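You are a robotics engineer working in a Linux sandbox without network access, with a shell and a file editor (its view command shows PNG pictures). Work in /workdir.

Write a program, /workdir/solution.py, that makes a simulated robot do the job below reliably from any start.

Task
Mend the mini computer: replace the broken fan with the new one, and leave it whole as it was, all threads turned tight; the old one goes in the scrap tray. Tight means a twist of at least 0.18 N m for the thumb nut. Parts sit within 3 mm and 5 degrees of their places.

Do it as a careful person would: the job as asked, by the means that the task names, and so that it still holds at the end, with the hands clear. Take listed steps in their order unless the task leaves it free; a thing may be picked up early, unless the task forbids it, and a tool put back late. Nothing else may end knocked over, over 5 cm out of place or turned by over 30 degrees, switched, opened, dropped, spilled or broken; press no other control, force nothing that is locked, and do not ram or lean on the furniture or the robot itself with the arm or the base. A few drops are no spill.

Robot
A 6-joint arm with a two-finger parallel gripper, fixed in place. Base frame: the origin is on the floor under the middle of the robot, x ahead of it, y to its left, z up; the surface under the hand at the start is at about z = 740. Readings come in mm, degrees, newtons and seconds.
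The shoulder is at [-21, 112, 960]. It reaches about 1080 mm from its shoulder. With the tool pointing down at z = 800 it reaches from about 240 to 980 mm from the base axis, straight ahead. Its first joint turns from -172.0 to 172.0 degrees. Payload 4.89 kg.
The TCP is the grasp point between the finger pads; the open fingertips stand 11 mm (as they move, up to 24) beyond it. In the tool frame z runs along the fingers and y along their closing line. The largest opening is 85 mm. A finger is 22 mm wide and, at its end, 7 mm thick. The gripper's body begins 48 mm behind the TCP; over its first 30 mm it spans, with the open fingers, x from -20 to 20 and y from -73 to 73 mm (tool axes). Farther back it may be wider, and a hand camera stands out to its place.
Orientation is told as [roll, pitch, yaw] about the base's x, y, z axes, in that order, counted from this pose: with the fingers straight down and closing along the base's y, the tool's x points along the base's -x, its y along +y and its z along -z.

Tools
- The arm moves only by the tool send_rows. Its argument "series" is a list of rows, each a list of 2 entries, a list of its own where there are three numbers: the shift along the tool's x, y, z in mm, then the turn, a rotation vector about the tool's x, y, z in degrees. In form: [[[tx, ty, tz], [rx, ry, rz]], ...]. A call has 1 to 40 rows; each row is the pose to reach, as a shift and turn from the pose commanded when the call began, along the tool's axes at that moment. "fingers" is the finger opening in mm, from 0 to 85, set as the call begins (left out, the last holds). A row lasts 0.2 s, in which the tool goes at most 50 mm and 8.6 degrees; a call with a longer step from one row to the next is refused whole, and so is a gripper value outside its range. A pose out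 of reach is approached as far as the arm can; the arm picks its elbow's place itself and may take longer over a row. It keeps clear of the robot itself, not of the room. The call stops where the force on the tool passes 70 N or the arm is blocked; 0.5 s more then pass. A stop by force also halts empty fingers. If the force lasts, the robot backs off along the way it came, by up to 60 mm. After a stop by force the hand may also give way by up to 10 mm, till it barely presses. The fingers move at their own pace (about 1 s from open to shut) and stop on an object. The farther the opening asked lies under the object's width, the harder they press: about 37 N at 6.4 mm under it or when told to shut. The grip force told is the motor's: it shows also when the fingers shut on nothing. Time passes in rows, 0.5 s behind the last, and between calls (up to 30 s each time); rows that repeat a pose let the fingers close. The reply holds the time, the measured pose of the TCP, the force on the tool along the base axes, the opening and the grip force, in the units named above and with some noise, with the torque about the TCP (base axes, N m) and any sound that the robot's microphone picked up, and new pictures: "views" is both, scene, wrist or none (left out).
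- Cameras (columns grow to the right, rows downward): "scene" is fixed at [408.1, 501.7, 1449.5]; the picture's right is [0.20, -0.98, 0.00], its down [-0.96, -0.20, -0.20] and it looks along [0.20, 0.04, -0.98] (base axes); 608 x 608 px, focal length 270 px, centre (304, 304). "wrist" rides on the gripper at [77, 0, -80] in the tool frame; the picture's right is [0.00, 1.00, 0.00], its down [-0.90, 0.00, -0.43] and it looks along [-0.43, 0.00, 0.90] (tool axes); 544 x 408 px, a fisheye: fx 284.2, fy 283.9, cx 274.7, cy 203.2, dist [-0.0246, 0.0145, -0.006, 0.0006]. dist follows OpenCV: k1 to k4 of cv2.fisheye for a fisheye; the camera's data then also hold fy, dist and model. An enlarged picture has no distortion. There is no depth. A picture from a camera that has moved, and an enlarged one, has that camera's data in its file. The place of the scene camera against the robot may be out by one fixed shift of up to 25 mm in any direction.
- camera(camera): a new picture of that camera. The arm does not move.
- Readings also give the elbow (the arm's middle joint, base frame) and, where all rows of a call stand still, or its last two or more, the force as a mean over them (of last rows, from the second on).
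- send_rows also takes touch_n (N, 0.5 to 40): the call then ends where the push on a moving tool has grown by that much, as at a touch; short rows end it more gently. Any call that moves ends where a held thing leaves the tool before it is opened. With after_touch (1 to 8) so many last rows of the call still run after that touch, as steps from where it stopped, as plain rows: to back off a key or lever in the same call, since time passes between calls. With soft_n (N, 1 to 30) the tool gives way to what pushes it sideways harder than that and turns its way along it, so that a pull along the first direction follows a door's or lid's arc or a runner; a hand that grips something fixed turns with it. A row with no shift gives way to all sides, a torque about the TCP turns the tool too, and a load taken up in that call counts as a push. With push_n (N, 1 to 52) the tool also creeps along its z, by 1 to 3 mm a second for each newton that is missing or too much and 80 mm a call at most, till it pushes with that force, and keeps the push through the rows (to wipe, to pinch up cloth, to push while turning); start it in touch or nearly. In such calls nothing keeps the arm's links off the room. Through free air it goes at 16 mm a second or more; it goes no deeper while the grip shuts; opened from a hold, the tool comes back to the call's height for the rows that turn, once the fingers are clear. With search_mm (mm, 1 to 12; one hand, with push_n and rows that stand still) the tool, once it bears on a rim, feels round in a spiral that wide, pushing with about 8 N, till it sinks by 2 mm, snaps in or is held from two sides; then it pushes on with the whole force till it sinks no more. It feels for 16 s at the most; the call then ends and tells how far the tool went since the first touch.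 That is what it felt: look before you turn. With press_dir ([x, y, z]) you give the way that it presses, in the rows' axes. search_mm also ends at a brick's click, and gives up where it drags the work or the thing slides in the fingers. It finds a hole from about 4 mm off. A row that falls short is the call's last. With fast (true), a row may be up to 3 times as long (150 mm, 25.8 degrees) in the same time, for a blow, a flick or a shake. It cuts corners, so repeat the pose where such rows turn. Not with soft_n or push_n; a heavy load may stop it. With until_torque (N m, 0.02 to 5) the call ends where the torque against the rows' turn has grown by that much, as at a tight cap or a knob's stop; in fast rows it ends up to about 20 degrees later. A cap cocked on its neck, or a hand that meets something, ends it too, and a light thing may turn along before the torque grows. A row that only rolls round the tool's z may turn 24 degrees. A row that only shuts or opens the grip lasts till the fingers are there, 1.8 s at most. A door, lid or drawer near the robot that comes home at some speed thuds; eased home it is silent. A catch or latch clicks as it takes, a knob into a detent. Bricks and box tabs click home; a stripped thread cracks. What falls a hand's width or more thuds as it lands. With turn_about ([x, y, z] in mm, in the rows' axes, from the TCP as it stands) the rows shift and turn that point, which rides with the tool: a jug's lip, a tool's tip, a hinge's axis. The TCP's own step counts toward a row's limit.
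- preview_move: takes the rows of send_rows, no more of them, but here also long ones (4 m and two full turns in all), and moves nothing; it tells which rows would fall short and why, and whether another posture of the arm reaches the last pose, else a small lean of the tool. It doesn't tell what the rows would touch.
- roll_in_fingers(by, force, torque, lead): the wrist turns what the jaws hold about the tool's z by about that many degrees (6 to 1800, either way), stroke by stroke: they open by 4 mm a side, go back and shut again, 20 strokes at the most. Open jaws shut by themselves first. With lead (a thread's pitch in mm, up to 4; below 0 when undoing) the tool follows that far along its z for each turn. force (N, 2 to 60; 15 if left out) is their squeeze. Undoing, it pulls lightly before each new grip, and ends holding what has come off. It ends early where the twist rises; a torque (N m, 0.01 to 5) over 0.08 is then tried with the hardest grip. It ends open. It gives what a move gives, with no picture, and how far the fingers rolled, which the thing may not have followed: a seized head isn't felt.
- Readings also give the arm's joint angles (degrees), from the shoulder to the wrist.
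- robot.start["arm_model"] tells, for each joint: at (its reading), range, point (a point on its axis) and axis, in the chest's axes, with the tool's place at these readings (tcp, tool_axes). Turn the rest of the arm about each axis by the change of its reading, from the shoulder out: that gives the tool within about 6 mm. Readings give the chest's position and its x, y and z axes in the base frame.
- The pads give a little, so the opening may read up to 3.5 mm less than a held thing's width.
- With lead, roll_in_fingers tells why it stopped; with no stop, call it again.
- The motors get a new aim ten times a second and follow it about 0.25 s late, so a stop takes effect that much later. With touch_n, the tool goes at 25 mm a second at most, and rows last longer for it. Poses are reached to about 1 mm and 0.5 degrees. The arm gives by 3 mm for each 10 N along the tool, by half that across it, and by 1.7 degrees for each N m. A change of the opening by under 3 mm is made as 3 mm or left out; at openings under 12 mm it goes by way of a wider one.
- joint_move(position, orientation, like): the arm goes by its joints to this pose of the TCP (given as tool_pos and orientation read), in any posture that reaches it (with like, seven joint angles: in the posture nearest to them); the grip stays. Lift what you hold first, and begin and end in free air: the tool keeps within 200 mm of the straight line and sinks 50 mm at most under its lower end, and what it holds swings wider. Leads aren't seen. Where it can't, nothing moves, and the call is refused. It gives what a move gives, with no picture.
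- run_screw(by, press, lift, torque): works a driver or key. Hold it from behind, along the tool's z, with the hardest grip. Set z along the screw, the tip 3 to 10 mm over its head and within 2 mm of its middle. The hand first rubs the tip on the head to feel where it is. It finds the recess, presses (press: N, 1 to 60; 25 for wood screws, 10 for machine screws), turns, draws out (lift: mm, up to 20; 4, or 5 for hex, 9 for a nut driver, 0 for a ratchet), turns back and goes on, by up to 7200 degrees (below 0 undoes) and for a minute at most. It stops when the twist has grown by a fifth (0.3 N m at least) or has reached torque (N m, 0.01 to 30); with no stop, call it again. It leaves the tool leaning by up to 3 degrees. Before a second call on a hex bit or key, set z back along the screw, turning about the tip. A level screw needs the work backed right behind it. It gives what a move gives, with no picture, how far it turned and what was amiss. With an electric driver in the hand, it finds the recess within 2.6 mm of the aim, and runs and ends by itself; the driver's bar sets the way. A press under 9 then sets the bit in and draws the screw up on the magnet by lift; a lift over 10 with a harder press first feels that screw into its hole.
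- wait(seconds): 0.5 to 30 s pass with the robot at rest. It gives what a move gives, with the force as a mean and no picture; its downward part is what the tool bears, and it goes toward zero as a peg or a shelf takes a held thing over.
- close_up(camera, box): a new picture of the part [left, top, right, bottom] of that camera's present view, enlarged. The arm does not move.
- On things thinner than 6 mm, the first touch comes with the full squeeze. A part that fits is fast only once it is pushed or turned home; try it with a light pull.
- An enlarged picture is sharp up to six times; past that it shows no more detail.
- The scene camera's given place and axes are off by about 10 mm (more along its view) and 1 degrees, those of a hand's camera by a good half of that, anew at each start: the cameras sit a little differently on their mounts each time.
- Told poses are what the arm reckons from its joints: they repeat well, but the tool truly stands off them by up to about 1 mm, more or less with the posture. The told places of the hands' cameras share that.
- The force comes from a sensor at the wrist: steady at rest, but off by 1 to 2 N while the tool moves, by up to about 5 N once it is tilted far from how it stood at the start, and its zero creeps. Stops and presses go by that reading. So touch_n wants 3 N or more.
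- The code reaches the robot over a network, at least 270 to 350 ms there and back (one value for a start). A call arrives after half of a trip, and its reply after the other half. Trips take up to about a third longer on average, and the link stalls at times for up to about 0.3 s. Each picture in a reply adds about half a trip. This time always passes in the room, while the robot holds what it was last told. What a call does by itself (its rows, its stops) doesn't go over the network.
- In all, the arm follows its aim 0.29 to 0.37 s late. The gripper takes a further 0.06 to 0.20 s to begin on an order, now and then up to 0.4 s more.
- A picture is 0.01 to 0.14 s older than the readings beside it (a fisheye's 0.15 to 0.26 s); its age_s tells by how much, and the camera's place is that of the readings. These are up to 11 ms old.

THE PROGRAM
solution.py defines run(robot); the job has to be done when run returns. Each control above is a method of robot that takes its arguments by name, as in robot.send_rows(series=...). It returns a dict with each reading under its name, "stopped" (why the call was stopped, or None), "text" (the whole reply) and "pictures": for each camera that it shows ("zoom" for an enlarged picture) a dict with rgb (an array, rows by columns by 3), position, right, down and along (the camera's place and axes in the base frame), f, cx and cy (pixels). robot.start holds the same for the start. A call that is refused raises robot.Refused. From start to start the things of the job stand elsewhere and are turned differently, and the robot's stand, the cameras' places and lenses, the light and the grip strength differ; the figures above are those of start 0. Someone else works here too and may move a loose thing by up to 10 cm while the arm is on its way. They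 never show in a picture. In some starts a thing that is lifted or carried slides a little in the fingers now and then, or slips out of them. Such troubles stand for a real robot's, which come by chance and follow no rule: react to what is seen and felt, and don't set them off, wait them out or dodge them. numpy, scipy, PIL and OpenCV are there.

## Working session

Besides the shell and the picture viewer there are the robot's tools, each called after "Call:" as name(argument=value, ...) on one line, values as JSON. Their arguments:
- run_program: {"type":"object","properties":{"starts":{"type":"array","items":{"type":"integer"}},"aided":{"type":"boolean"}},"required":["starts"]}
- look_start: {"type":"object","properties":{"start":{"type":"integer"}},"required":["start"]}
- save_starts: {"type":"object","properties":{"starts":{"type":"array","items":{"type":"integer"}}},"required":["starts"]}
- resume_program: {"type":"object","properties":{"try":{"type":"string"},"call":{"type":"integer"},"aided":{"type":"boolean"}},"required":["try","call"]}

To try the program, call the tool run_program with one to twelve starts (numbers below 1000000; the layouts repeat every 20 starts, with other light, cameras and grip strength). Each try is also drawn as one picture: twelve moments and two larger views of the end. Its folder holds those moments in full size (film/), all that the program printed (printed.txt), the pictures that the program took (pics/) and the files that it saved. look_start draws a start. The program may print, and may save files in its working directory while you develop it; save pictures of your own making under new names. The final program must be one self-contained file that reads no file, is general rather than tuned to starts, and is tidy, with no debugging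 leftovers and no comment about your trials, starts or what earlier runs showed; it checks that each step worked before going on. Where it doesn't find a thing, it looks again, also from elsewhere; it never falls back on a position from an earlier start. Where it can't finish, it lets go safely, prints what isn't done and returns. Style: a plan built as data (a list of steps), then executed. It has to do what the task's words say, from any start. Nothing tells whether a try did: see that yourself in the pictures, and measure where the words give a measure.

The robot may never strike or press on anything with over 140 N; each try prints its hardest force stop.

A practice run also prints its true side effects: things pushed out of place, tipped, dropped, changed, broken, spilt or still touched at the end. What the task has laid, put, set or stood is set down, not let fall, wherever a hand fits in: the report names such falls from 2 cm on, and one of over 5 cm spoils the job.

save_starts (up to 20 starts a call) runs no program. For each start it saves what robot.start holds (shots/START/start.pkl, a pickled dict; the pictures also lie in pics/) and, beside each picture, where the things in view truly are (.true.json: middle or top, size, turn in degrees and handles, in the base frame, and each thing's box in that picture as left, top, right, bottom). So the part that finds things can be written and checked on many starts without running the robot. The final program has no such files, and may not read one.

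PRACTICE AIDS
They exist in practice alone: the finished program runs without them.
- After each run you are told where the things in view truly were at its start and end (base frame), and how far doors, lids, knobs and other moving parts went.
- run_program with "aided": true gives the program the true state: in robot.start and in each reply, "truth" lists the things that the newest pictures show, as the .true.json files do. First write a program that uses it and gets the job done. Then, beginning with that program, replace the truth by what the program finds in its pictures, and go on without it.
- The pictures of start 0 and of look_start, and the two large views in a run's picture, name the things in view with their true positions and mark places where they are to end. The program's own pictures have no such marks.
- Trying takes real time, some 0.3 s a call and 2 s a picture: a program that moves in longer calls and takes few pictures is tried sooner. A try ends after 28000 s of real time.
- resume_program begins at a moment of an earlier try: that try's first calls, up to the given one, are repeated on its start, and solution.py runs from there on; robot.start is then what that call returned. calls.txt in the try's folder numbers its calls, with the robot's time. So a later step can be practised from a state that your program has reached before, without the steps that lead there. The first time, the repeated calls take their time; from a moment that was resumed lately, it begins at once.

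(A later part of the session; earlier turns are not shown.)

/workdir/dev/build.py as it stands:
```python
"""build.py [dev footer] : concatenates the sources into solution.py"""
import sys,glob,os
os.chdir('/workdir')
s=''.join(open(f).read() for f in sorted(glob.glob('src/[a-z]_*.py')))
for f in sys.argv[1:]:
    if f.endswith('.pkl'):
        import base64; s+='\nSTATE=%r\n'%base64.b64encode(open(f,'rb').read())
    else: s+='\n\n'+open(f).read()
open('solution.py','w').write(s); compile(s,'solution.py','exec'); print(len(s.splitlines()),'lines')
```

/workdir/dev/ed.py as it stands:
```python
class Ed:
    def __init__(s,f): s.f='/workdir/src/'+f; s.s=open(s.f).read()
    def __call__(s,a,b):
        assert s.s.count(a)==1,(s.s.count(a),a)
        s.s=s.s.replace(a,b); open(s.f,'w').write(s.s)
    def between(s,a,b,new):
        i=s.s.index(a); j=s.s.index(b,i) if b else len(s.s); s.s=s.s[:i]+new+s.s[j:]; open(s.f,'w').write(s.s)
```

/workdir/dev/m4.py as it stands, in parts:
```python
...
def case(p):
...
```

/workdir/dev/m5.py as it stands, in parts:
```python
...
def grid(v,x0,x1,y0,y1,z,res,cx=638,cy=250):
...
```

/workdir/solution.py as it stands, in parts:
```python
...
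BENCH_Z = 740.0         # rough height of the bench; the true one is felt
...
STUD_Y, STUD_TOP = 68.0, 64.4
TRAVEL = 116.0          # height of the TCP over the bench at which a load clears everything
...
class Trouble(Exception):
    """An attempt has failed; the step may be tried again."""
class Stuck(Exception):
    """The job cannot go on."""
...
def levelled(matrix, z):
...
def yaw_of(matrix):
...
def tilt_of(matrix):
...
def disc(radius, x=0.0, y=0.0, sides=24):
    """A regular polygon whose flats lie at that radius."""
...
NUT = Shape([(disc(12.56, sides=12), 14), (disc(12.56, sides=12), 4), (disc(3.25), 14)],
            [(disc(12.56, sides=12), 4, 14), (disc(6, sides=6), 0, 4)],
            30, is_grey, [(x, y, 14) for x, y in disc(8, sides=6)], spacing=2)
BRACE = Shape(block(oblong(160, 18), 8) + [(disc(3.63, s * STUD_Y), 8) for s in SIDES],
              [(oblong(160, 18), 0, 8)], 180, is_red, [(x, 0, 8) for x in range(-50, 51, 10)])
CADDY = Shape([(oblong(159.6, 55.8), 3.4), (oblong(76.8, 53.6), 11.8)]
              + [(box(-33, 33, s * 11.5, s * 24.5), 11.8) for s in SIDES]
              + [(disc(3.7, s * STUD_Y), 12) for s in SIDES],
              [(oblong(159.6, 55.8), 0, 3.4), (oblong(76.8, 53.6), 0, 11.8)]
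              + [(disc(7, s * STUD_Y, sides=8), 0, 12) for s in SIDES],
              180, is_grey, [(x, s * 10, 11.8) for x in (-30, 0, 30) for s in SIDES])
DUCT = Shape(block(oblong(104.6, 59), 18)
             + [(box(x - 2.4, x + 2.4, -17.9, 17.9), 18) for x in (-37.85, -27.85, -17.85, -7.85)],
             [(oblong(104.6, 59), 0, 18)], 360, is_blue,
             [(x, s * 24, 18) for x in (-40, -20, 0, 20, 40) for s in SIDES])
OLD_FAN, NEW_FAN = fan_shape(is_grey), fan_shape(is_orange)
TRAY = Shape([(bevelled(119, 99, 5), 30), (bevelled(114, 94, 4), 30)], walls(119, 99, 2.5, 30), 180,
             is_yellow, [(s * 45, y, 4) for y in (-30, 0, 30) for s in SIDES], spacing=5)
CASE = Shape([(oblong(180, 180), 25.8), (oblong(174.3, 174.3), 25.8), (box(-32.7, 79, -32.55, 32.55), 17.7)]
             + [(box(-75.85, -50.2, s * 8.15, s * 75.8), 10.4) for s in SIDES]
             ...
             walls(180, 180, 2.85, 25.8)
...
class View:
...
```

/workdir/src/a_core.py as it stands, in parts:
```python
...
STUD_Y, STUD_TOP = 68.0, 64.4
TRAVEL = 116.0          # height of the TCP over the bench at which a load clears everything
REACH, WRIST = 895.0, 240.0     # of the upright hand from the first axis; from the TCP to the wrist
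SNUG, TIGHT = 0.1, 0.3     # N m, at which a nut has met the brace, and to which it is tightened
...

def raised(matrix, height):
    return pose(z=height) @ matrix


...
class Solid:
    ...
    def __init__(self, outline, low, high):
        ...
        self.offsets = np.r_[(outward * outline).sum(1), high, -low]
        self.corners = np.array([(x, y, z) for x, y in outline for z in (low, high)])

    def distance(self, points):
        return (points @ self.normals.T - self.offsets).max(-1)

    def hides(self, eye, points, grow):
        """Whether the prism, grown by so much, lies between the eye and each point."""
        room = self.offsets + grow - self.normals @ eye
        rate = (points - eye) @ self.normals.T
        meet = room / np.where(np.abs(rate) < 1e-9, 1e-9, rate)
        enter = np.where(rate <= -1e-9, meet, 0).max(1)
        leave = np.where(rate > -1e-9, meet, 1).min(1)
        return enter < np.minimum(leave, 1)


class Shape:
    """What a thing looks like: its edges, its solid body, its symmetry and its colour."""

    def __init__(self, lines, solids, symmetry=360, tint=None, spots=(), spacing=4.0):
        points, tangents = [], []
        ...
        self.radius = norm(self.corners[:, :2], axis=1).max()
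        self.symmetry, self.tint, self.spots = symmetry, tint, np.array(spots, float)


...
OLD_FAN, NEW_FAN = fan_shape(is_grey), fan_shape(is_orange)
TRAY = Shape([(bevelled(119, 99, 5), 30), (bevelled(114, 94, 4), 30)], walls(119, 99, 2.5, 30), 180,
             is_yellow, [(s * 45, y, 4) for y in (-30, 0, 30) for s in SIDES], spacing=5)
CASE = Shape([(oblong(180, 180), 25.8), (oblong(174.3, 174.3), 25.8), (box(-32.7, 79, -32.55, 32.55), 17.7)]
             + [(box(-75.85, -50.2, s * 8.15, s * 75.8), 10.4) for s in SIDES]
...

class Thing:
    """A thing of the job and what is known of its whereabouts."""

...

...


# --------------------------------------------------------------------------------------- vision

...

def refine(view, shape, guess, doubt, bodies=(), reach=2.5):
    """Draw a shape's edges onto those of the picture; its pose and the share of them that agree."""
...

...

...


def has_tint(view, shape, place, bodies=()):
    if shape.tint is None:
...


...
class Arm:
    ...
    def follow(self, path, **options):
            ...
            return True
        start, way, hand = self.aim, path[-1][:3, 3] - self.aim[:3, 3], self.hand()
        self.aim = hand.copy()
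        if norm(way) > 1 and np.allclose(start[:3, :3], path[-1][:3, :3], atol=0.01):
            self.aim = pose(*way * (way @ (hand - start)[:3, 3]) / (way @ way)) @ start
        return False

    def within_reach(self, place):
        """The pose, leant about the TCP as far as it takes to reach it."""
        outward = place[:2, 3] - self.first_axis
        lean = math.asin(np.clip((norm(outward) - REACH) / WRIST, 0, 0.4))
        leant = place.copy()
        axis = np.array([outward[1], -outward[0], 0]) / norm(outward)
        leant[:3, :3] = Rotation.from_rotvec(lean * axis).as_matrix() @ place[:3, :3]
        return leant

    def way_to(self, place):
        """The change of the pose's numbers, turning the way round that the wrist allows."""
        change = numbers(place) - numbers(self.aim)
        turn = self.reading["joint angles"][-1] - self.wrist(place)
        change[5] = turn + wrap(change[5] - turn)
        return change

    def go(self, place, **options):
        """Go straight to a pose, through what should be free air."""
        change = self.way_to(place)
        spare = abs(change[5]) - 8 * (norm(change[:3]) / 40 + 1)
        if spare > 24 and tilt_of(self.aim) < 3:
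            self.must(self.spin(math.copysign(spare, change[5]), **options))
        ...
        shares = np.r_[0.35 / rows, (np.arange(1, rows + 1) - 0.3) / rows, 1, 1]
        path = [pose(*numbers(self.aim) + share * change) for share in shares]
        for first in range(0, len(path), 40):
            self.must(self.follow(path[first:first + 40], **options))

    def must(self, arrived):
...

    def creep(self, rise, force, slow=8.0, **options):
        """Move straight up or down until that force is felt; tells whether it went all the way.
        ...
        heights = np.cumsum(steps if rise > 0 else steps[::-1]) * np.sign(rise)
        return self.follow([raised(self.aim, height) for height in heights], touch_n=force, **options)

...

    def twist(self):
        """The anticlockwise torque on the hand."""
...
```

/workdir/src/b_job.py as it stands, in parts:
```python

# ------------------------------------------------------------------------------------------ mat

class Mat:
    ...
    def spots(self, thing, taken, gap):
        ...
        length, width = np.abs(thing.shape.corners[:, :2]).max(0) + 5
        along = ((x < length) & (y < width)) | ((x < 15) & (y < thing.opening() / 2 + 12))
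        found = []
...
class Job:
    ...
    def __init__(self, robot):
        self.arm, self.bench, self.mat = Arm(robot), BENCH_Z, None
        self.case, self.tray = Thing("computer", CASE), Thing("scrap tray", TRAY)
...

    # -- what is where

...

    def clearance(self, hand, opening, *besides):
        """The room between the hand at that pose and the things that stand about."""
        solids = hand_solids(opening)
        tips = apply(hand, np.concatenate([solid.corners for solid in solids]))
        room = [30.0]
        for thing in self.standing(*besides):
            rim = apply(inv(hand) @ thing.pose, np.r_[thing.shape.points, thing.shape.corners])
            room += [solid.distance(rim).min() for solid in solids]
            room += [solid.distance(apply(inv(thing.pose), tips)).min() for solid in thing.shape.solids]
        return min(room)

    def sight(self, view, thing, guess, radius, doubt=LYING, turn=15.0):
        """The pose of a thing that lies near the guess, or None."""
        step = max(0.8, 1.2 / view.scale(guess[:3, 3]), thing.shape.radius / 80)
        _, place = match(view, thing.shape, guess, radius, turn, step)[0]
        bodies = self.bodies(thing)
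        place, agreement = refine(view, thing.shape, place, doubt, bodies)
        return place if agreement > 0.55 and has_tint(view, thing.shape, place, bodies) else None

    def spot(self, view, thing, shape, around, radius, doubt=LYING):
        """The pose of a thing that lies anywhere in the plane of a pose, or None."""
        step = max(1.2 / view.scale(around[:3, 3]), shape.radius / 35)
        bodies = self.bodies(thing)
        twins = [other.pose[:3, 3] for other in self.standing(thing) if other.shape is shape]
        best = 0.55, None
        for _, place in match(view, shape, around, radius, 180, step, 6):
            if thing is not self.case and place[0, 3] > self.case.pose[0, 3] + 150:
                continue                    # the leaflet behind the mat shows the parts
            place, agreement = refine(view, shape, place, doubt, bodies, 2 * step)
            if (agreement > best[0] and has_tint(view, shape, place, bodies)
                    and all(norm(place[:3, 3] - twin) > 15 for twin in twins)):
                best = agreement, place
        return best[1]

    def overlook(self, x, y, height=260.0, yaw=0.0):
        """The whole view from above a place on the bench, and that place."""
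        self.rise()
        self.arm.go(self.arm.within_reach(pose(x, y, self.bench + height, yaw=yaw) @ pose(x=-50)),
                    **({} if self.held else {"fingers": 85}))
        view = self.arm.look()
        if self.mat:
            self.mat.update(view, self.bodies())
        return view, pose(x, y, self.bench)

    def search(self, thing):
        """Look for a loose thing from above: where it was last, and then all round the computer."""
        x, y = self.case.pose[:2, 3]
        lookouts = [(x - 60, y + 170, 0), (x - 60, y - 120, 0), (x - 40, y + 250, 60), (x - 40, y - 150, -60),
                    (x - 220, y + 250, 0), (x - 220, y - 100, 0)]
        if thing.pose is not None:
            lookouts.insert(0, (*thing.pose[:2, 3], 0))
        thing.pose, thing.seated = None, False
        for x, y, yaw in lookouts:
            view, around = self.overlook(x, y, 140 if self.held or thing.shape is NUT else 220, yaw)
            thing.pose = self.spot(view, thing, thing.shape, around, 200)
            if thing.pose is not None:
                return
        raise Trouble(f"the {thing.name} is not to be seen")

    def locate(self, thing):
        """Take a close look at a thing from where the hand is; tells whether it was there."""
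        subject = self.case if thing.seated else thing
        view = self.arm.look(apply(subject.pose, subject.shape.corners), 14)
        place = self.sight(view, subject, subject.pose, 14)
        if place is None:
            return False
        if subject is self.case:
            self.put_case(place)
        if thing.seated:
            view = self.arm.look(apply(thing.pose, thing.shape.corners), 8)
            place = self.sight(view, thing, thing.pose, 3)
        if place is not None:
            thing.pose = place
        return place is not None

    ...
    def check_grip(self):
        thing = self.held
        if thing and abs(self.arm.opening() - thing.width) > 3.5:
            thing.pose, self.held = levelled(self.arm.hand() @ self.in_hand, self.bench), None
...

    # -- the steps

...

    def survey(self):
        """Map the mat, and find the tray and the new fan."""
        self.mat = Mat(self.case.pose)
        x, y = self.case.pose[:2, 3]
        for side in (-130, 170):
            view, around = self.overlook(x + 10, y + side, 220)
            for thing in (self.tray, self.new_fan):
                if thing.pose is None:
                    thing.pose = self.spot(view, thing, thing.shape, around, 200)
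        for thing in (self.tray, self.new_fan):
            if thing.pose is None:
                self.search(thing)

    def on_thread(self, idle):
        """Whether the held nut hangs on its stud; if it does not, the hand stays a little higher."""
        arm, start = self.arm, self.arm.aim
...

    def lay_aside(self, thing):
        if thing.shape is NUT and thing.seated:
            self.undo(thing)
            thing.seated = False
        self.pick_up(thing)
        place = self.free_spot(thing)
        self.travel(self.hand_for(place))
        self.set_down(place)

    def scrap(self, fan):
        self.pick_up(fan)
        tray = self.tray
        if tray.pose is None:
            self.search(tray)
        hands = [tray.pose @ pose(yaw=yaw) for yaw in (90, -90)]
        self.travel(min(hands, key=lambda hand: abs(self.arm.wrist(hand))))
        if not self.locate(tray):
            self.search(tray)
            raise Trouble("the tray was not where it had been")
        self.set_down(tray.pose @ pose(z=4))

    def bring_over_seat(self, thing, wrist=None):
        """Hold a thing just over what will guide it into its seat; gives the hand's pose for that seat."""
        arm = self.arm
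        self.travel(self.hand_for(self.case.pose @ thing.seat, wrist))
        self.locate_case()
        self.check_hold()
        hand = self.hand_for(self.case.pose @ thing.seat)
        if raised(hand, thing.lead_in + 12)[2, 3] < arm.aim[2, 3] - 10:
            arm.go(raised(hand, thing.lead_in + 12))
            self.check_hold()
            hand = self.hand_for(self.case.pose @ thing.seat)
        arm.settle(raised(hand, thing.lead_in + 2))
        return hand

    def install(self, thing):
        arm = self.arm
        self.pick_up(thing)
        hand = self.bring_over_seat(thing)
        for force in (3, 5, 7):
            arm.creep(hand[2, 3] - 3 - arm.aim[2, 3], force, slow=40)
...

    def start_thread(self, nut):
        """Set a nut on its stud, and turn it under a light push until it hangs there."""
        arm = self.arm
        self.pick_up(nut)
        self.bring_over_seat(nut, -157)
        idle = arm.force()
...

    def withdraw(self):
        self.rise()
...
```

View /tmp/m.png

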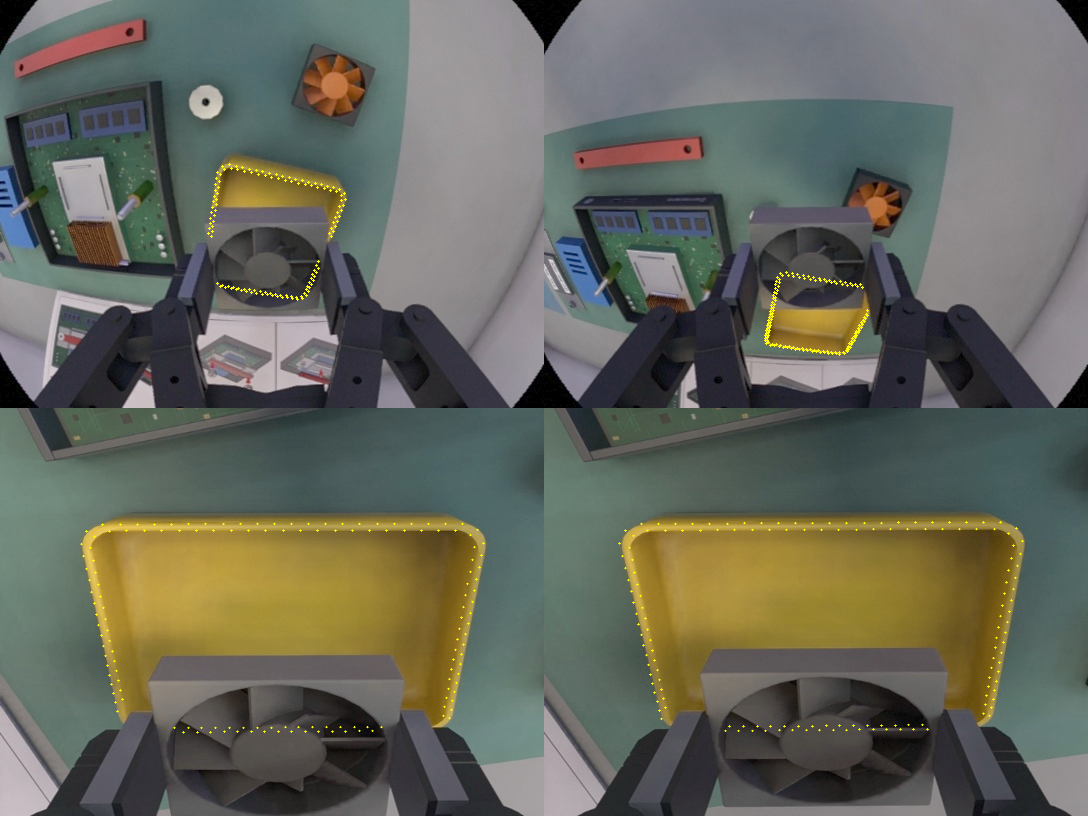

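```bash
cd /workdir && cp -r src src_v1 && grep -h "true \(new fan\|blue air duct\|red brace\)" runs/019_start3/log.txt | grep "new fan" | head -4; grep -h "true blue air duct" runs/020_start7/log.txt | head; grep -h "true red brace" runs/020_start11/log.txt | head -6; grep -h "true thumb" runs/020_start13/log.txt | head -12
cat > /tmp/e.py <<'E'
import sys; sys.path.insert(0,'/workdir/dev')
from ed import Ed
e=Ed('a_core.py')
e('''TRAVEL = 116.0          # height of the TCP over the bench at which a load clears everything
''','''TRAVEL = 116.0          # height of the TCP over the bench at which the hand clears everything
GAP, MARGIN = 8.0, 6.0  # kept under and beside a thing that is carried
''')
e('''def raised(matrix, height):
    return pose(z=height) @ matrix
''','''def raised(matrix, height, axis=(0, 0, 1)):
    return pose(*height * np.array(axis)) @ matrix
''')
e('''        self.corners = np.array([(x, y, z) for x, y in outline for z in (low, high)])

    def distance(self, points):
        return (points @ self.normals.T - self.offsets).max(-1)
''','''        self.corners = np.array([(x, y, z) for x, y in outline for z in (low, high)])
        self.outline, self.low, self.high = outline, low, high

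    def distance(self, points):
        return (points @ self.normals.T - self.offsets).max(-1)

    def covers(self, points, margin):
        """Which points lie over or under the prism, grown by a margin."""
        return (points @ self.normals[:-2].T - self.offsets[:-2]).max(-1) < margin

    def sole(self):
        """Points spread over the rectangle round its underside."""
        x, y = (np.linspace(low, high, math.ceil((high - low) / MARGIN) + 1)
                for low, high in zip(self.outline.min(0), self.outline.max(0)))
        return np.array(list(itertools.product(x, y, [self.low])))
''')
e('''    """What a thing looks like: its edges, its solid body, its symmetry and its colour."""

    def __init__(self, lines, solids, symmetry=360, tint=None, spots=(), spacing=4.0):''',
'''    """What a thing looks like: its edges and how sharp they are, its body, its symmetry and its colour."""

    def __init__(self, lines, solids, symmetry=360, tint=None, spots=(), spacing=4.0, blur=0.25):''')
e('''self.symmetry, self.tint, self.spots = symmetry, tint, np.array(spots, float)''','''self.symmetry, self.tint, self.spots, self.blur = symmetry, tint, np.array(spots, float), blur''')
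e('''TRAY = Shape([(bevelled(119, 99, 5), 30), (bevelled(114, 94, 4), 30)], walls(119, 99, 2.5, 30), 180,
             is_yellow, [(s * 45, y, 4) for y in (-30, 0, 30) for s in SIDES], spacing=5)''',
'''TRAY = Shape([(bevelled(119, 99, 5), 30), (bevelled(114, 94, 4), 30)],
             walls(119, 99, 2.5, 30) + [(oblong(119, 99), 0, 4)],
             180, is_yellow, [(s * 45, y, 4) for y in (-30, 0, 30) for s in SIDES], spacing=5, blur=1)''')
e.between('class Thing:','# --------------------------------------------------------------------------------------- vision','''CAMERA_BODY = Solid(box(-102, -20, -25, 25), 68, 140)


class Thing:
    """A thing of the job and what is known of its whereabouts."""

    def __init__(self, name, shape, seat=None, width=0.0, grip_height=0.0, grip_range=0.0, lead_in=0.0):
        self.name, self.shape = name, shape
        self.seat = seat                    # its place, in the frame of the case
        self.width = width                  # between the faces that are gripped
        self.opening = width + 10           # of the fingers, as they come down round it or let it go
        self.grip_height = grip_height      # of the fingertips over its underside
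        self.grip_range = grip_range        # how far from its middle it may be gripped
        self.lead_in = lead_in              # over its seat, where it first meets what guides it
        self.pose = None                    # in the base frame, while that is known
        self.seated = False
        self.astray = False                 # it lies somewhere near its pose, and perhaps not flat
        self.turns = 0.0                    # by which a nut stands undone


''')
e.between('def refine(','def has_tint','''def refine(views, shape, guess, doubt, bodies=(), reach=2.5):
    """Draw a shape's edges onto those of the pictures; its pose and the share of them that agree."""
    doubt, change, place = np.array(doubt, float), np.zeros(6), guess
    scale = np.mean([view.scale(guess[:3, 3]) for view in views])
    for share in (1, 0.6, 0.35, 0.2, 0.1):
        span, pairs, count = max(2.0, reach * share * scale), [], 0
        for view in views:
            seen = view.shows(apply(place, shape.points), [*bodies, (shape.solids, place, -0.25)])
            if seen.sum() < max(20, 0.15 * len(seen)):
                return place, 0.0
            points, tangents = shape.points[seen], shape.tangents[seen]
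            pixels, across, clear = view.edges(apply(place, points), tangents @ place[:3, :3].T, span)
            pairs.append((view, points[clear], pixels[clear], across[clear]))
            count += max(len(points), 0.35 * len(shape.upper))

        def residuals(values):
            moved = guess @ pose(*values)
            return np.concatenate([((view.project(apply(moved, points)) - pixels) * across).sum(1)
                                   for view, points, pixels, across in pairs])

        change = solve(residuals, change, doubt, span / 4)
        place = guess @ pose(*change)
    return place, (np.abs(residuals(change)) < max(0.9, shape.blur * scale)).sum() / count


''')
e.between('''        start, way, hand = self.aim, path''','''    def go(self''','''        start, way, hand = self.aim, path[-1][:3, 3] - self.aim[:3, 3], self.hand()
        on_line = raised(start, way @ (hand - start)[:3, 3] / max(way @ way, 1), way)
        straight = norm(way) > 1 and np.allclose(start[:3, :3], path[-1][:3, :3], atol=0.01)
        self.aim = on_line if straight and norm((on_line - hand)[:3, 3]) < 2.5 else hand
        return False

    def glide(self, path, **options):
        """The same for a path of any length."""
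        return all(self.follow(path[first:first + 40], **options) for first in range(0, len(path), 40))

    def within_reach(self, place):
        """The pose, leant about the TCP as far as it takes to reach it."""
        outward = (place @ pose(z=WRIST))[:2, 3] - self.first_axis
        lean = math.asin(np.clip((norm(outward) - REACH) / WRIST, 0, 0.4))
        leant = place.copy()
        axis = np.array([outward[1], -outward[0], 0]) / norm(outward)
        leant[:3, :3] = Rotation.from_rotvec(lean * axis).as_matrix() @ place[:3, :3]
        return leant

    def way(self, start, end):
        """The change of the numbers between two poses, turning the way round that the wrist allows."""
        change = numbers(end) - numbers(start)
        turn = self.wrist(start) - self.wrist(end)
        change[5] = turn + wrap(change[5] - turn)
        return change

''')
e('''        change = self.way_to(place)
        spare''','''        change = self.way(self.aim, place)
        spare''')
e('''            change = self.way_to(place)
''','''            change = self.way(self.aim, place)
''')
e('''        path = [pose(*numbers(self.aim) + share * change) for share in shares]
        for first in range(0, len(path), 40):
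            self.must(self.follow(path[first:first + 40], **options))
''','''        self.must(self.glide([pose(*numbers(self.aim) + share * change) for share in shares], **options))
''')
e('''    def creep(self, rise, force, slow=8.0, **options):''','''    def creep(self, rise, force, slow=8.0, axis=(0, 0, 1)):''')
e('''return self.follow([raised(self.aim, height) for height in heights], touch_n=force, **options)''','''return self.glide([raised(self.aim, height, axis) for height in heights], touch_n=force)''')
e('''    def twist(self):''','''    def heard(self, sound):
        return any(line.startswith("heard") and sound in line for line in self.reading["text"].splitlines())

    def twist(self):''')
E
python3 /tmp/e.py; grep -n "heard" runs/020_start7/calls.txt | head -3; grep -rh "heard" runs/020_*/log.txt | sed 's/.*heard/heard/; s/ stopped.*//' | sort | uniq -c
```

```text
        true new fan (650.0, 489.0, 747.0) 70.0 0
        true new fan (738.0, 301.0, 765.0) 0.0 0
        true new fan (737.0, 301.0, 765.0) 0.0 0
        true new fan (737.0, 300.0, 765.0) 0.0 0
        true blue air duct (661.0, 250.0, 767.0) -90.0 0
        true blue air duct (683.0, 103.0, 841.0) -90.0 0
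        true blue air duct (683.0, 103.0, 749.0) -90.0 0
        true blue air duct (733.0, 83.0, 749.0) -89.0 0
        true blue air duct (660.0, 250.0, 840.0) -90.0 0
        true blue air duct (660.0, 251.0, 795.0) -90.0 0
        true blue air duct (660.0, 251.0, 767.0) -90.0 0
        true red brace (688.0, 200.0, 792.0) -90.0 0
        true red brace (553.0, 203.0, 835.0) -90.0 0
        true red brace (553.0, 203.0, 744.0) -90.0 0
        true red brace (689.0, 277.0, 835.0) -90.0 0
        true red brace (554.0, 280.0, 835.0) -90.0 0
        true thumb nut (638.0, 318.0, 803.0) -90.0 0
        true thumb nut (638.0, 182.0, 803.0) -90.0 0
        true thumb nut (557.0, 122.0, 835.0) 165.0 0
        true thumb nut (557.0, 122.0, 747.0) 165.0 0
        true thumb nut (551.0, 463.0, 835.0) -46.0 0
        true thumb nut (550.0, 463.0, 747.0) -45.0 0
        true thumb nut (491.0, 164.0, 747.0) 165.0 0
        true thumb nut (638.0, 183.0, 835.0) -46.0 0
        true thumb nut (637.0, 183.0, 823.0) -45.0 0
        true thumb nut (638.0, 182.0, 803.0) -50.0 0
        true thumb nut (637.0, 318.0, 836.0) 106.0 0
        true thumb nut (637.0, 318.0, 823.0) 106.0 0
     10 heard: pop 
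      1 heard: snap
      8 heard: snap 
      1 heard: thud
```

```bash
cd /workdir && cat > /tmp/e.py <<'E'
import sys,re; sys.path.insert(0,'/workdir/dev')
from ed import Ed
e=Ed('b_job.py')
e.s=e.s.replace('.opening()','.opening').replace('arm.opening','arm.opening()').replace('refine(view,','refine([view],')
e.between('# ------------------------------------------------------------------------------------------ mat','    # -- what is where','''# ---------------------------------------------------------------------------------------- bench

def lane_for(thing):
    """How far from the middle of the case a thing passes in front of it."""
    return -(CASE.corners[:, 0].max() + 2 * MARGIN + thing.shape.radius)


class Ground:
    """Where the mat round the computer, and the bench in front of it, have been seen bare."""
    STEP, HALF = 3.0, 115

    def __init__(self, centre):
        self.centre, self.grid = centre, plane_grid(centre, self.HALF, self.STEP)
        self.local = apply(inv(centre), self.grid)[..., :2]
        self.bare = np.zeros(self.grid.shape[:2], bool)
        self.hues = None

    def update(self, view, bodies):
        colours = np.log(view.sample(view.project(self.grid)) + 4)
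        hues = colours - colours.mean(2, keepdims=True)
        seen = view.shows(self.grid.reshape(-1, 3), bodies).reshape(self.bare.shape)
        if self.hues is None:
            mat, bench = (np.median(hues[seen & part], 0) for part in
                          (np.abs(np.abs(self.local).max(2) - 115) < 15, self.local[..., 0] < -220))
            self.hues = np.linspace(mat, bench, 5)
        self.bare[seen] = norm(hues[seen, None] - self.hues, axis=2).min(1) < 0.15

    def covered(self, shape, place, margin):
        local = apply(inv(place), self.grid)[..., :2]
        return (np.abs(local) < np.abs(shape.corners[:, :2]).max(0) + margin).all(2)

    def spot(self, thing, taken, side):
        """The nearest bare place for a thing and the fingers, to that side of the way into the case."""
        free = self.bare & (side * self.local[..., 1] > 45)
        for other, place in taken:
            free &= ~self.covered(other.shape, place, 8)
        length, width = np.abs(thing.shape.corners[:, :2]).max(0) + (5, 17)
        footprint = np.ones([2 * math.ceil(half / self.STEP) + 1 for half in (length, width)], np.uint8)
        fits = cv2.erode(free.astype(np.uint8), footprint, borderValue=0) > 0
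        if not fits.any():
            return None
        ways = np.abs(self.local[fits] - (lane_for(thing), 0)) @ (2, 1)
        return self.centre @ pose(*self.local[fits][ways.argmin()])


# ------------------------------------------------------------------------------------------ job

LYING = (3, 3, 0.03, 0.02, 0.02, 5)     # doubts about the pose of a thing that lies flat,
HELD = (3, 0.7, 3, 1.5, 5, 2)           # of one in the fingers,
FREE = (5, 5, 5, 2, 2, 3)               # of one that leans, or is seen with a camera not yet calibrated,
FALLEN = (8, 8, 8, 10, 10, 8)           # and of one that has fallen


class Job:
    """The things of the job, and the steps that deal with them."""

    def __init__(self, robot):
        self.arm, self.bench, self.ground = Arm(robot), BENCH_Z, None
        self.case, self.tray = Thing("computer", CASE), Thing("scrap tray", TRAY)
        self.old_fan = Thing("broken fan", OLD_FAN, pose(z=18), 50, 5.5, 12, 3.5)
        self.new_fan = Thing("new fan", NEW_FAN, pose(z=18), 50, 5.5, 12, 3.5)
        self.duct = Thing("air duct", DUCT, pose(22.75, 0, 18), 59, 6, 32, 15.5)
        self.caddy = Thing("drive caddy", CADDY, pose(z=36.4, yaw=90), 54, 5, 24, 28)
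        self.brace = Thing("brace", BRACE, pose(z=48.4, yaw=90), 18, 1.7, 44, 16)
        self.nuts = [Thing(f"{name} thumb nut", NUT, pose(0, s * STUD_Y, 56.4), 25, 4, 0, 8)
                     for s, name in zip(SIDES, ("right", "left"))]
        self.covers = [self.duct, self.caddy, self.brace]
        self.things = [self.case, self.tray, self.old_fan, self.new_fan, *self.covers, *self.nuts]
        for part in (self.old_fan, *self.covers, *self.nuts):
            part.seated = True
        self.held, self.in_hand = None, None

''')
e.between('    def clearance(','    def sight(','''    def clearance(self, hand, opening, *besides):
        """The room between the hand at that pose and the things that stand about."""
        solids = [*hand_solids(opening), CAMERA_BODY]
        tips = apply(hand, np.concatenate([solid.corners for solid in solids]))
        room = [30.0 if tips[:, 2].min() > self.bench + 1 else -5.0]
        for thing in self.standing(*besides):
            if norm((thing.pose - hand)[:2, 3]) < thing.shape.radius + 130:
                rim = apply(inv(hand) @ thing.pose, np.r_[thing.shape.points, thing.shape.corners])
                room += [solid.distance(rim).min() for solid in solids]
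                room += [solid.distance(apply(inv(thing.pose), tips)).min() for solid in thing.shape.solids]
        return min(room)

    def hovering(self, hands, gap=GAP):
        """Each pose of the hand, at the least height at which it and its load clear what is under them."""
        soles = np.concatenate([solid.sole() for solid in hand_solids(self.held.width)]
                               + [apply(self.in_hand, solid.sole()) for solid in self.held.shape.solids])
        for hand in hands:
            points = apply(hand, soles)
            lift = self.bench - points[:, 2].min()
            for thing in self.standing():
                local = apply(inv(thing.pose), points)
                for solid in thing.shape.solids:
                    lift = np.max(solid.high - local[solid.covers(local, MARGIN), 2], initial=lift)
            yield raised(hand, lift + gap)

    def in_tray(self, thing):
        place = inv(self.tray.pose) @ thing.pose
        return (np.abs(place[:3, 3]) < (45, 35, 7)).all() and tilt_of(place) < 5

    # -- looking

''')
e.between('    def overlook(','    # -- the steps','''    def overlook(self, x, y, height=260.0, yaw=0.0):
        """The whole view from above a place on the bench, and that place."""
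        self.rise()
        self.arm.go(self.arm.within_reach(pose(x, y, self.bench + height, yaw=yaw) @ pose(x=-50)),
                    **({} if self.held else {"fingers": 85}))
        view = self.arm.look()
        if self.ground:
            self.ground.update(view, self.bodies())
        return view, pose(x, y, self.bench)

    def search(self, thing):
        """Look for a loose thing from above: where it was last, and then all round the computer."""
        x, y = self.case.pose[:2, 3]
        lookouts = [(x - 60, y + 170, 0), (x - 180, y - 120, 0), (x - 40, y + 250, 60), (x - 40, y - 150, -60),
                    (x - 220, y + 200, 0), (x - 260, y - 250, 0)]
        last, thing.pose = thing.pose, None
        if last is not None:
            lookouts.insert(0, (*last[:2, 3], 0))
        for x, y, yaw in lookouts:
            view, around = self.overlook(x, y, 140 if self.held or thing.shape is NUT else 220, yaw)
            place = self.spot(view, thing, thing.shape, around, 200)
            if place is not None:
                thing.pose, thing.astray = place if last is None else turned_like(place, last, thing), False
                return
        thing.pose = last
        raise Trouble(f"the {thing.name} is not to be seen")

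    def find_astray(self, thing):
        """Find how a thing lies that has fallen or been left askew, from two sides at a time."""
        shape, last, bodies = thing.shape, thing.pose, self.bodies(thing)
        step = max(1.0, shape.radius / 35)
        guesses = [levelled(last, z) @ pose(roll=roll, pitch=pitch)
                   for z in np.arange(self.bench, last[2, 3] + 12, 10)
                   for roll in range(-40, 41, 20) for pitch in range(-36, 37, 9)]
        guesses = [guess for guess in guesses if apply(guess, shape.corners)[:, 2].min() > self.bench - 8]
        for yaws in ((0, 70), (-70, 130)):
            views = [self.overlook(*last[:2, 3], 130, yaw)[0] for yaw in yaws]
            matches = [match(view, shape, guess, 40, 25, step)[0] for view in views for guess in guesses]
            matches.sort(key=lambda pair: -pair[0])
            best = 0.55, None
            for _, place in matches[:30]:
                for reach in (8, 3):
                    place, agreement = refine(views, shape, place, FALLEN, bodies, reach)
                if agreement > best[0] and any(has_tint(view, shape, place, bodies) for view in views):
                    best = agreement, place
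            if best[1] is not None:
                flat = np.abs(apply(best[1], shape.solids[0].sole())[:, 2] - self.bench).max() < 2.5
                thing.pose, thing.astray = levelled(best[1], self.bench) if flat else best[1], False
                return
        self.search(thing)

    def locate(self, thing):
        """Take a close look at a thing from where the hand is; tells whether it was there."""
        subject = self.case if thing.seated else thing
        view = self.arm.look(apply(subject.pose, subject.shape.corners), 14)
        place = self.sight(view, subject, subject.pose, 14, LYING if tilt_of(subject.pose) < 0.1 else FREE)
        if place is None:
            return False
        if subject is self.case:
            self.put_case(place)
        if thing.seated:
            view = self.arm.look(apply(thing.pose, thing.shape.corners), 8)
            place = self.sight(view, thing, thing.pose, 3)
            if place is None or norm((place - thing.pose)[:3, 3]) > 2.5:
                return False
        thing.pose = place
        return True

    def locate_case(self):
        """Find the case from where the hand is, or else from above."""
        if not self.locate(self.case):
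            view, around = self.overlook(*self.case.pose[:2, 3], 140)
            place = self.spot(view, self.case, CASE, around, 120)
            if place is not None:
                self.put_case(place)
            raise Trouble("the computer is not where it was")

    def confirm(self, thing):
        """See that a thing lies where it has just been let go."""
        if not self.locate(thing):
            thing.seated, thing.astray = False, True
            raise Trouble(f"the {thing.name} does not lie where it was put")

    # -- gripping

    def rise(self, height=None):
        """Go straight up: to the height for travel, if no other is given."""
        arm = self.arm
        for _ in range(4):
            left = (height or self.bench + TRAVEL) - arm.aim[2, 3]
            if left < 1 or arm.creep(left, 5, slow=4 if self.held else 0):
                return
            self.check_grip()
            arm.aim = arm.hand()
        raise Stuck("the hand is caught on something")

    def travel(self, place, **options):
        """Go to the height for travel, and there over that pose of the hand."""
        self.rise()
        self.arm.go(self.arm.within_reach(levelled(place, self.bench + TRAVEL)), **options)

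    def check_grip(self):
        thing = self.held
        if thing and abs(self.arm.opening() - thing.width) > 3.5:
            thing.astray = True
            self.let_go()
            raise Trouble(f"the {thing.name} has slipped out of the fingers")

    def check_hold(self):
        """See how the held thing sits in the fingers; if that is not clear, put it down on the spot."""
        self.check_grip()
        thing, hand = self.held, self.arm.hand()
        view = self.arm.look(apply(hand @ self.in_hand, thing.shape.corners), 5)
        doubt, turn = ((*HELD[:5], 8), 15) if thing.shape is NUT else (HELD, 2)
        best = 0.55, None
        for sunk, pitch in itertools.product((0, -3, -6, 3), (0, 6, -6, 14, -14)):
            _, place = match(view, thing.shape, hand @ self.in_hand @ pose(z=sunk, pitch=pitch), 8, turn, 0.8)[0]
            place, agreement = refine([view], thing.shape, place, doubt)
            if agreement > best[0]:
                best = agreement, place
            if agreement > 0.78:
                break
        if best[1] is None:
            self.abandon()
            raise Trouble(f"the {thing.name} sat askew in the fingers")
        self.in_hand = inv(hand) @ best[1]
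        if math.radians(tilt_of(self.in_hand)) * thing.shape.radius < 0.4:
            square = hand @ levelled(self.in_hand, self.in_hand[2, 3])
            self.in_hand = inv(hand) @ refine([view], thing.shape, square, (1, 1, 1, 0.02, 0.02, 1), reach=1)[0]

    def roomiest(self, hands, room_at, wrist):
        """Of the poses that leave the fingers enough room, the one with the last joint nearest that angle."""
        hands = [hand for hand in hands if abs(self.arm.wrist(hand)) < self.arm.wrist_range] or hands
        rooms = [min(room_at(hand), 3) for hand in hands]
        return min(((hand, room) for hand, room in zip(hands, rooms) if room > max(rooms) - 0.5),
                   key=lambda pair: abs(self.arm.wrist(pair[0]) - wrist))

    def grasp_for(self, thing, wrist):
        """The hand's pose and opening for gripping a thing, in its middle if there is room; or None."""
        height = thing.grip_height + finger_reach(thing.width)
        pitches = (1, 0.5, 0) if tilt_of(thing.pose) > 10 else (1,)
        shifts = dict.fromkeys(share * thing.grip_range for share in (0, 0.5, -0.5, 1, -1))
        for higher, share, shift, opening in itertools.product((0, 3), pitches, shifts,
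                                                               (thing.opening, thing.width + 5)):
            def room_at(hand):
                return min(self.clearance(hand, thing.width, thing),
                           *(self.clearance(raised(hand, back, thing.pose[:3, 2]), opening, thing)
                             for back in (0, 12, 26)))

            hands = [thing.pose @ pose(yaw=yaw) @ pose(shift, 0, height + higher)
                     for yaw in range(0, 360, min(180, thing.shape.symmetry))]
            hands = [self.arm.within_reach(hand @ pose(pitch=(share - 1) * numbers(hand)[4])) for hand in hands]
            hand, room = self.roomiest(hands, room_at, wrist)
            if room > 0.8:
                return hand, opening
        return None

    def make_room(self, thing):
        """Draw a thing away from what stands beside it, with the shut fingers on its top."""
        arm = self.arm
        grip = thing.pose @ pose(z=thing.grip_height + finger_reach(thing.width))
        shift = max((pose(x, y) for x, y in disc(25, sides=8)),
                    key=lambda shift: self.clearance(levelled(shift @ grip, grip[2, 3]), thing.opening, thing))
        touch = pose(*apply(thing.pose, np.array([0, 0, thing.shape.height])) + (0, 0, finger_reach(4)))
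        self.travel(touch, fingers=4)
        arm.go(arm.within_reach(raised(touch, 20)))
        if not arm.creep(-26, 3, slow=12):
            arm.follow([raised(arm.aim, -1.5)])
            arm.follow([pose(*share * shift[:3, 3]) @ arm.aim for share in np.arange(1, 7) / 6], touch_n=6)
            thing.pose = shift @ thing.pose
        thing.astray = True
        raise Trouble(f"the {thing.name} had no room for the fingers round it")

    def take(self, thing, wrist=0.0):
        """Find a thing and close the fingers on it."""
        arm = self.arm
        if thing.astray:
            self.find_astray(thing)
        grasp, opening = self.grasp_for(thing, wrist) or (pose(*thing.pose[:3, 3]), thing.opening)
        self.travel(grasp, fingers=opening)
        if not self.locate(thing):
            if thing.seated:
                self.locate_case()
            else:
                thing.astray = True
            raise Trouble(f"the {thing.name} was not where it had been")
        grasp, opening = self.grasp_for(thing, wrist) or self.make_room(thing)
        above = raised(grasp, 26, thing.pose[:3, 2])
        if norm(arm.way(arm.aim, grasp)[3:]) > 15 or abs(arm.opening() - opening) > 2:
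            arm.go(raised(above, max(0, arm.aim[2, 3] - above[2, 3])), fingers=opening)
        arm.settle(above)
        arm.must(arm.creep(-26, 4, slow=3, axis=thing.pose[:3, 2]))
        arm.grip(thing.width - 10)
        if abs(arm.opening() - thing.width) > 2.5:
            arm.grip(opening)
            raise Trouble(f"the fingers have not closed on the {thing.name}")
        turn = round(yaw_of(inv(thing.pose) @ grasp) / 30) * 30
        x, _, z, _, pitch, _ = numbers(inv(arm.hand()) @ thing.pose @ pose(yaw=turn))
        self.held, self.in_hand = thing, pose(x, 0, z, pitch=pitch) @ pose(yaw=turn if thing in self.covers else 0)

    def work_loose(self, thing):
        """Lift a part by a few mm; if it holds, twist it to and fro, for a hard pull would lift the case."""
        arm = self.arm
        start, idle = arm.aim, min(arm.force(), 1.0)
        for twist in (0, 1.5, -1.5, 2, -2, 2.5, -2.5, 3, -3):
            arm.must(arm.follow([raised(start, 3) @ pose(yaw=twist)] * 2))
            if arm.force() > idle - 3.5:
                arm.must(arm.follow([raised(start, 4.5)] * 2))
                if arm.force() > idle - 3.5:
                    return
        arm.follow([start] * 2)
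        self.let_go()
        raise Trouble(f"the {thing.name} does not come loose")

    def pick_up(self, thing):
        """Get a thing into the fingers and lift it just clear."""
        if self.held is not thing:
            self.take(thing)
        if thing.seated:
            self.work_loose(thing)
            thing.seated = False
        self.rise(next(self.hovering([self.arm.aim]))[2, 3])
        self.check_hold()

    def let_go(self):
        thing, self.held = self.held, None
        thing.pose = self.arm.hand() @ self.in_hand
        self.arm.grip(thing.opening)
        self.rise()

    def abandon(self):
        """Lower the held thing onto whatever is under it, and let go."""
        arm = self.arm
        arm.creep(self.bench + finger_reach(self.held.width) - 3 - arm.aim[2, 3], 3, slow=20)
        self.held.astray = True
        self.let_go()

    # -- carrying

    def facing(self, place, wrist=None, period=None):
        """Of the poses of the held thing that are as good as this one, that which suits the hand best."""
        thing, arm = self.held, self.arm
        hands = [place @ pose(yaw=yaw) @ inv(self.in_hand) for yaw in range(0, 360, period or thing.shape.symmetry)]
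        hand, _ = self.roomiest(hands, lambda hand: self.clearance(hand, thing.opening, thing),
                                arm.wrist(arm.aim) if wrist is None else wrist)
        return hand @ self.in_hand

    def route(self, place):
        """The hand's poses on the held thing's way, which leaves and enters the case lengthwise at its front."""
        arm, frame = self.arm, self.case.pose
        start, end = ((inv(frame) @ there)[:2, 3] for there in (arm.aim @ self.in_hand, place))
        lane = min(lane_for(self.held), start[0], end[0])
        corners = [] if norm(end - start) < 40 else [start, end]
        if corners and abs(end[1] - start[1]) > 30:
            corners[1:1] = (lane, start[1]), (lane, end[1])
        stops = [arm.aim, *(frame @ pose(x, y, yaw=yaw_of(self.in_hand)) @ inv(self.in_hand) for x, y in corners),
                 place @ inv(self.in_hand)]
        hands = [arm.aim]
        for first, second in zip(stops, stops[1:]):
            change = arm.way(first, second)
            rows = math.ceil(max(norm(change[:2]) / 5, norm(change[3:]) / min(8, 300 / self.held.shape.radius)))
            hands += [pose(*numbers(first) + change * (row + 1) / rows) for row in range(rows)]
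        return [hands[0], *map(arm.within_reach, hands[1:])]

    def carry(self, place):
        """Take the held thing to just over a pose, slowly and low, so that it cannot fall far."""
        arm = self.arm
        for gap in (GAP, GAP + 10, GAP + 25):
            path = list(self.hovering(self.route(place), gap))
            self.rise(path[0][2, 3])
            lowest = np.array([arm.aim[2, 3], *(hand[2, 3] for hand in path[1:])])
            lowest[-1] = max(lowest[-1], (place @ inv(self.in_hand))[2, 3] + GAP)
            apart = np.abs(np.arange(len(path)) - np.arange(len(path))[:, None])
            heights = (lowest - 15 * np.maximum(apart - 1, 0)).max(1)
            path = [raised(hand, height - hand[2, 3]) for hand, height in zip(path, heights)]
            if arm.glide(path[1:] + path[-1:], touch_n=3.5):
                return self.check_grip()
            self.check_hold()
        raise Trouble(f"something is in the way of the {self.held.name}")

    def set_down(self, place):
        """Lower the held thing onto a free level place, and let go when it is borne."""
        arm, thing = self.arm, self.held
        self.carry(place)
        height = (place @ inv(self.in_hand))[2, 3]
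        touched = not arm.creep(height - 5 - arm.aim[2, 3], 3, slow=14)
        self.check_grip()
        if not touched or arm.hand()[2, 3] > height + 7:
            self.ground.bare &= ~self.ground.covered(thing.shape, place, 0)
            raise Trouble(f"the {thing.name} has not come down where it should")
        self.let_go()
        thing.pose = levelled(thing.pose, place[2, 3])
        self.confirm(thing)

    def park(self, thing):
        """Set the held thing down away from the tray, leaving the nearer places to what comes off later."""
        side = -np.sign((inv(self.case.pose) @ self.tray.pose)[1, 3])
        coming = [part for part in self.covers if part.seated]
        for side, parts in ((side, coming), (side, []), (-side, [])):
            taken = [(other, other.pose) for other in self.standing() if not other.seated]
            for part in (*parts, thing):
                place = self.ground.spot(part, taken, side)
                if place is None:
                    break
                taken.append((part, place))
            else:
                return self.set_down(self.facing(levelled(place, self.bench), 0, min(180, thing.shape.symmetry)))
        raise Stuck(f"there is no room on the bench for the {thing.name}")

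''')
e('''def lane_for(thing):''','''def turned_like(place, model, thing):
    """Of the poses in which a thing looks the same, the one that is turned most like another."""
    turn = yaw_of(model) - yaw_of(place)
    return place @ pose(yaw=turn - wrap(turn, thing.shape.symmetry))


def lane_for(thing):''')
e.between('    def survey(','    def on_thread(','''    def survey(self):
        """See where the bench is bare, and find the tray and the new fan."""
        self.ground = Ground(self.case.pose)
        x, y = self.case.pose[:2, 3]
        for ahead, side in ((-170, -150), (-10, 170)):
            view, around = self.overlook(x + ahead, y + side, 220)
            for thing in (self.tray, self.new_fan):
                if thing.pose is None:
                    thing.pose = self.spot(view, thing, thing.shape, around, 200)
        for thing in (self.tray, self.new_fan):
            if thing.pose is None:
                self.search(thing)

''')
e('''    def on_thread(self, idle):
        """Whether the held nut hangs on its stud; if it does not, the hand stays a little higher."""''','''    def is_fast(self, idle):
        """Whether the held part stands a light pull; if it does not, the hand stays a little higher."""''')
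e.s=e.s.replace('on_thread(','is_fast(')
e.between('    def lay_aside(','    def start_thread(','''    def lay_aside(self, thing):
        if thing.shape is NUT and thing.seated:
            self.undo(thing)
            thing.seated = False
        self.pick_up(thing)
        self.park(thing)

    def scrap(self, fan):
        if fan.astray:
            self.find_astray(fan)
        if self.held or not self.in_tray(fan):
            self.pick_up(fan)
            inside = inv(self.tray.pose) @ self.facing(self.tray.pose @ pose(z=4), 0)
            self.carry(raised(self.tray.pose @ inside, TRAY.height - 4))
            if not self.locate(self.tray):
                self.search(self.tray)
                raise Trouble("the tray was not where it had been")
            self.set_down(self.tray.pose @ inside)
        if not self.in_tray(fan):
            raise Trouble("the broken fan is not in the tray")

    def bring_over_seat(self, thing, wrist=None):
        """Fetch a part, and hold it just over what will guide it into its seat."""
        self.pick_up(thing)
        if abs(self.in_hand[0, 3]) > 8 or tilt_of(self.in_hand) > 6:
            self.park(thing)
            self.pick_up(thing)
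        period = 360 if thing in self.covers else None
        seat = inv(self.case.pose) @ self.facing(self.case.pose @ thing.seat, wrist, period)
        self.carry(self.case.pose @ seat)
        self.locate_case()
        self.check_hold()
        self.arm.settle(raised(self.case.pose @ seat @ inv(self.in_hand), thing.lead_in + 2))

    def over_seat(self):
        """How high the held part is over its seat."""
        return (self.arm.hand() @ self.in_hand - self.case.pose @ self.held.seat)[2, 3]

    def snap_in(self, thing):
        """Push a part home into its clips."""
        arm, idle = self.arm, self.arm.force()
        arm.creep(-15, 28, slow=15)
        snapped = arm.heard("snap")
        arm.follow([raised(arm.aim, arm.hand()[2, 3] - arm.aim[2, 3])] * 2)
        if not (snapped or self.is_fast(min(idle, arm.force()))):
            raise Trouble(f"the {thing.name} has not snapped in")

    def install(self, thing):
        """Lower a part into its seat; a light push helps it along its guides."""
        self.bring_over_seat(thing)
        near = 3 if thing is self.duct else 1
        for force in (3, 5, 7):
            self.arm.creep(-self.over_seat() - 3, force, slow=40)
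            self.check_grip()
            if self.over_seat() > near:
                self.check_hold()
            if not near < self.over_seat() < thing.lead_in - 2:
                break
        if self.over_seat() > near:
            raise Trouble(f"the {thing.name} stopped {self.over_seat():.1f} mm over its seat")
        if thing is self.duct:
            self.snap_in(thing)
        self.let_go()
        thing.seated = True
        self.put_case(self.case.pose)
        self.confirm(thing)

''')
e('''        self.pick_up(nut)
        self.bring_over_seat(nut, -157)''','''        self.bring_over_seat(nut, -157)''')
e.between('    def withdraw(',None,'''    def inspect(self):
        """Look the finished work over."""
        view, _ = self.overlook(*self.case.pose[:2, 3], 130)
        for part in (*self.covers[1:], *self.nuts):
            place = self.sight(view, part, part.pose, 4)
            if place is None or norm((place - part.pose)[:3, 3]) > 3:
                raise Trouble(f"the {part.name} is not seen in its place")

    def withdraw(self):
        self.rise()
        self.arm.go(pose(*self.case.pose[:2, 3] - (200, 0), self.bench + 250), fingers=85)

    def give_up(self):
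        """Put down what is held, and take the hand away."""
        if self.held:
            self.abandon()
        self.rise()
''')
e.s=e.s.replace('self.mat','self.ground'); open(e.f,'w').write(e.s)
E
python3 /tmp/e.py; python3 dev/build.py; python3 -m pyflakes solution.py 2>&1 | head; grep -n "opening" src/b_job.py | grep -v "arm.opening()" | head -30
```

```text
1306 lines
python3.13: No module named pyflakes
100:    def clearance(self, hand, opening, *besides):
102:        solids = [*hand_solids(opening), CAMERA_BODY]
292:        """The hand's pose and opening for gripping a thing, in its middle if there is room; or None."""
296:        for higher, share, shift, opening in itertools.product((0, 3), pitches, shifts,
297:                                                               (thing.opening, thing.width + 5)):
300:                           *(self.clearance(raised(hand, back, thing.pose[:3, 2]), opening, thing)
308:                return hand, opening
316:                    key=lambda shift: self.clearance(levelled(shift @ grip, grip[2, 3]), thing.opening, thing))
332:        grasp, opening = self.grasp_for(thing, wrist) or (pose(*thing.pose[:3, 3]), thing.opening)
333:        self.travel(grasp, fingers=opening)
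340:        grasp, opening = self.grasp_for(thing, wrist) or self.make_room(thing)
343:            arm.go(raised(above, max(0, arm.aim[2, 3] - above[2, 3])), fingers=opening)
348:            arm.grip(opening)
381:        self.arm.grip(thing.opening)
397:        hand, _ = self.roomiest(hands, lambda hand: self.clearance(hand, thing.opening, thing),
556:            arm.must(arm.spin(arm.stroke(-1), fingers=nut.opening))
654:        arm.grip(nut.opening)
658:                arm.must(arm.spin(arm.stroke(1), fingers=nut.opening))
```

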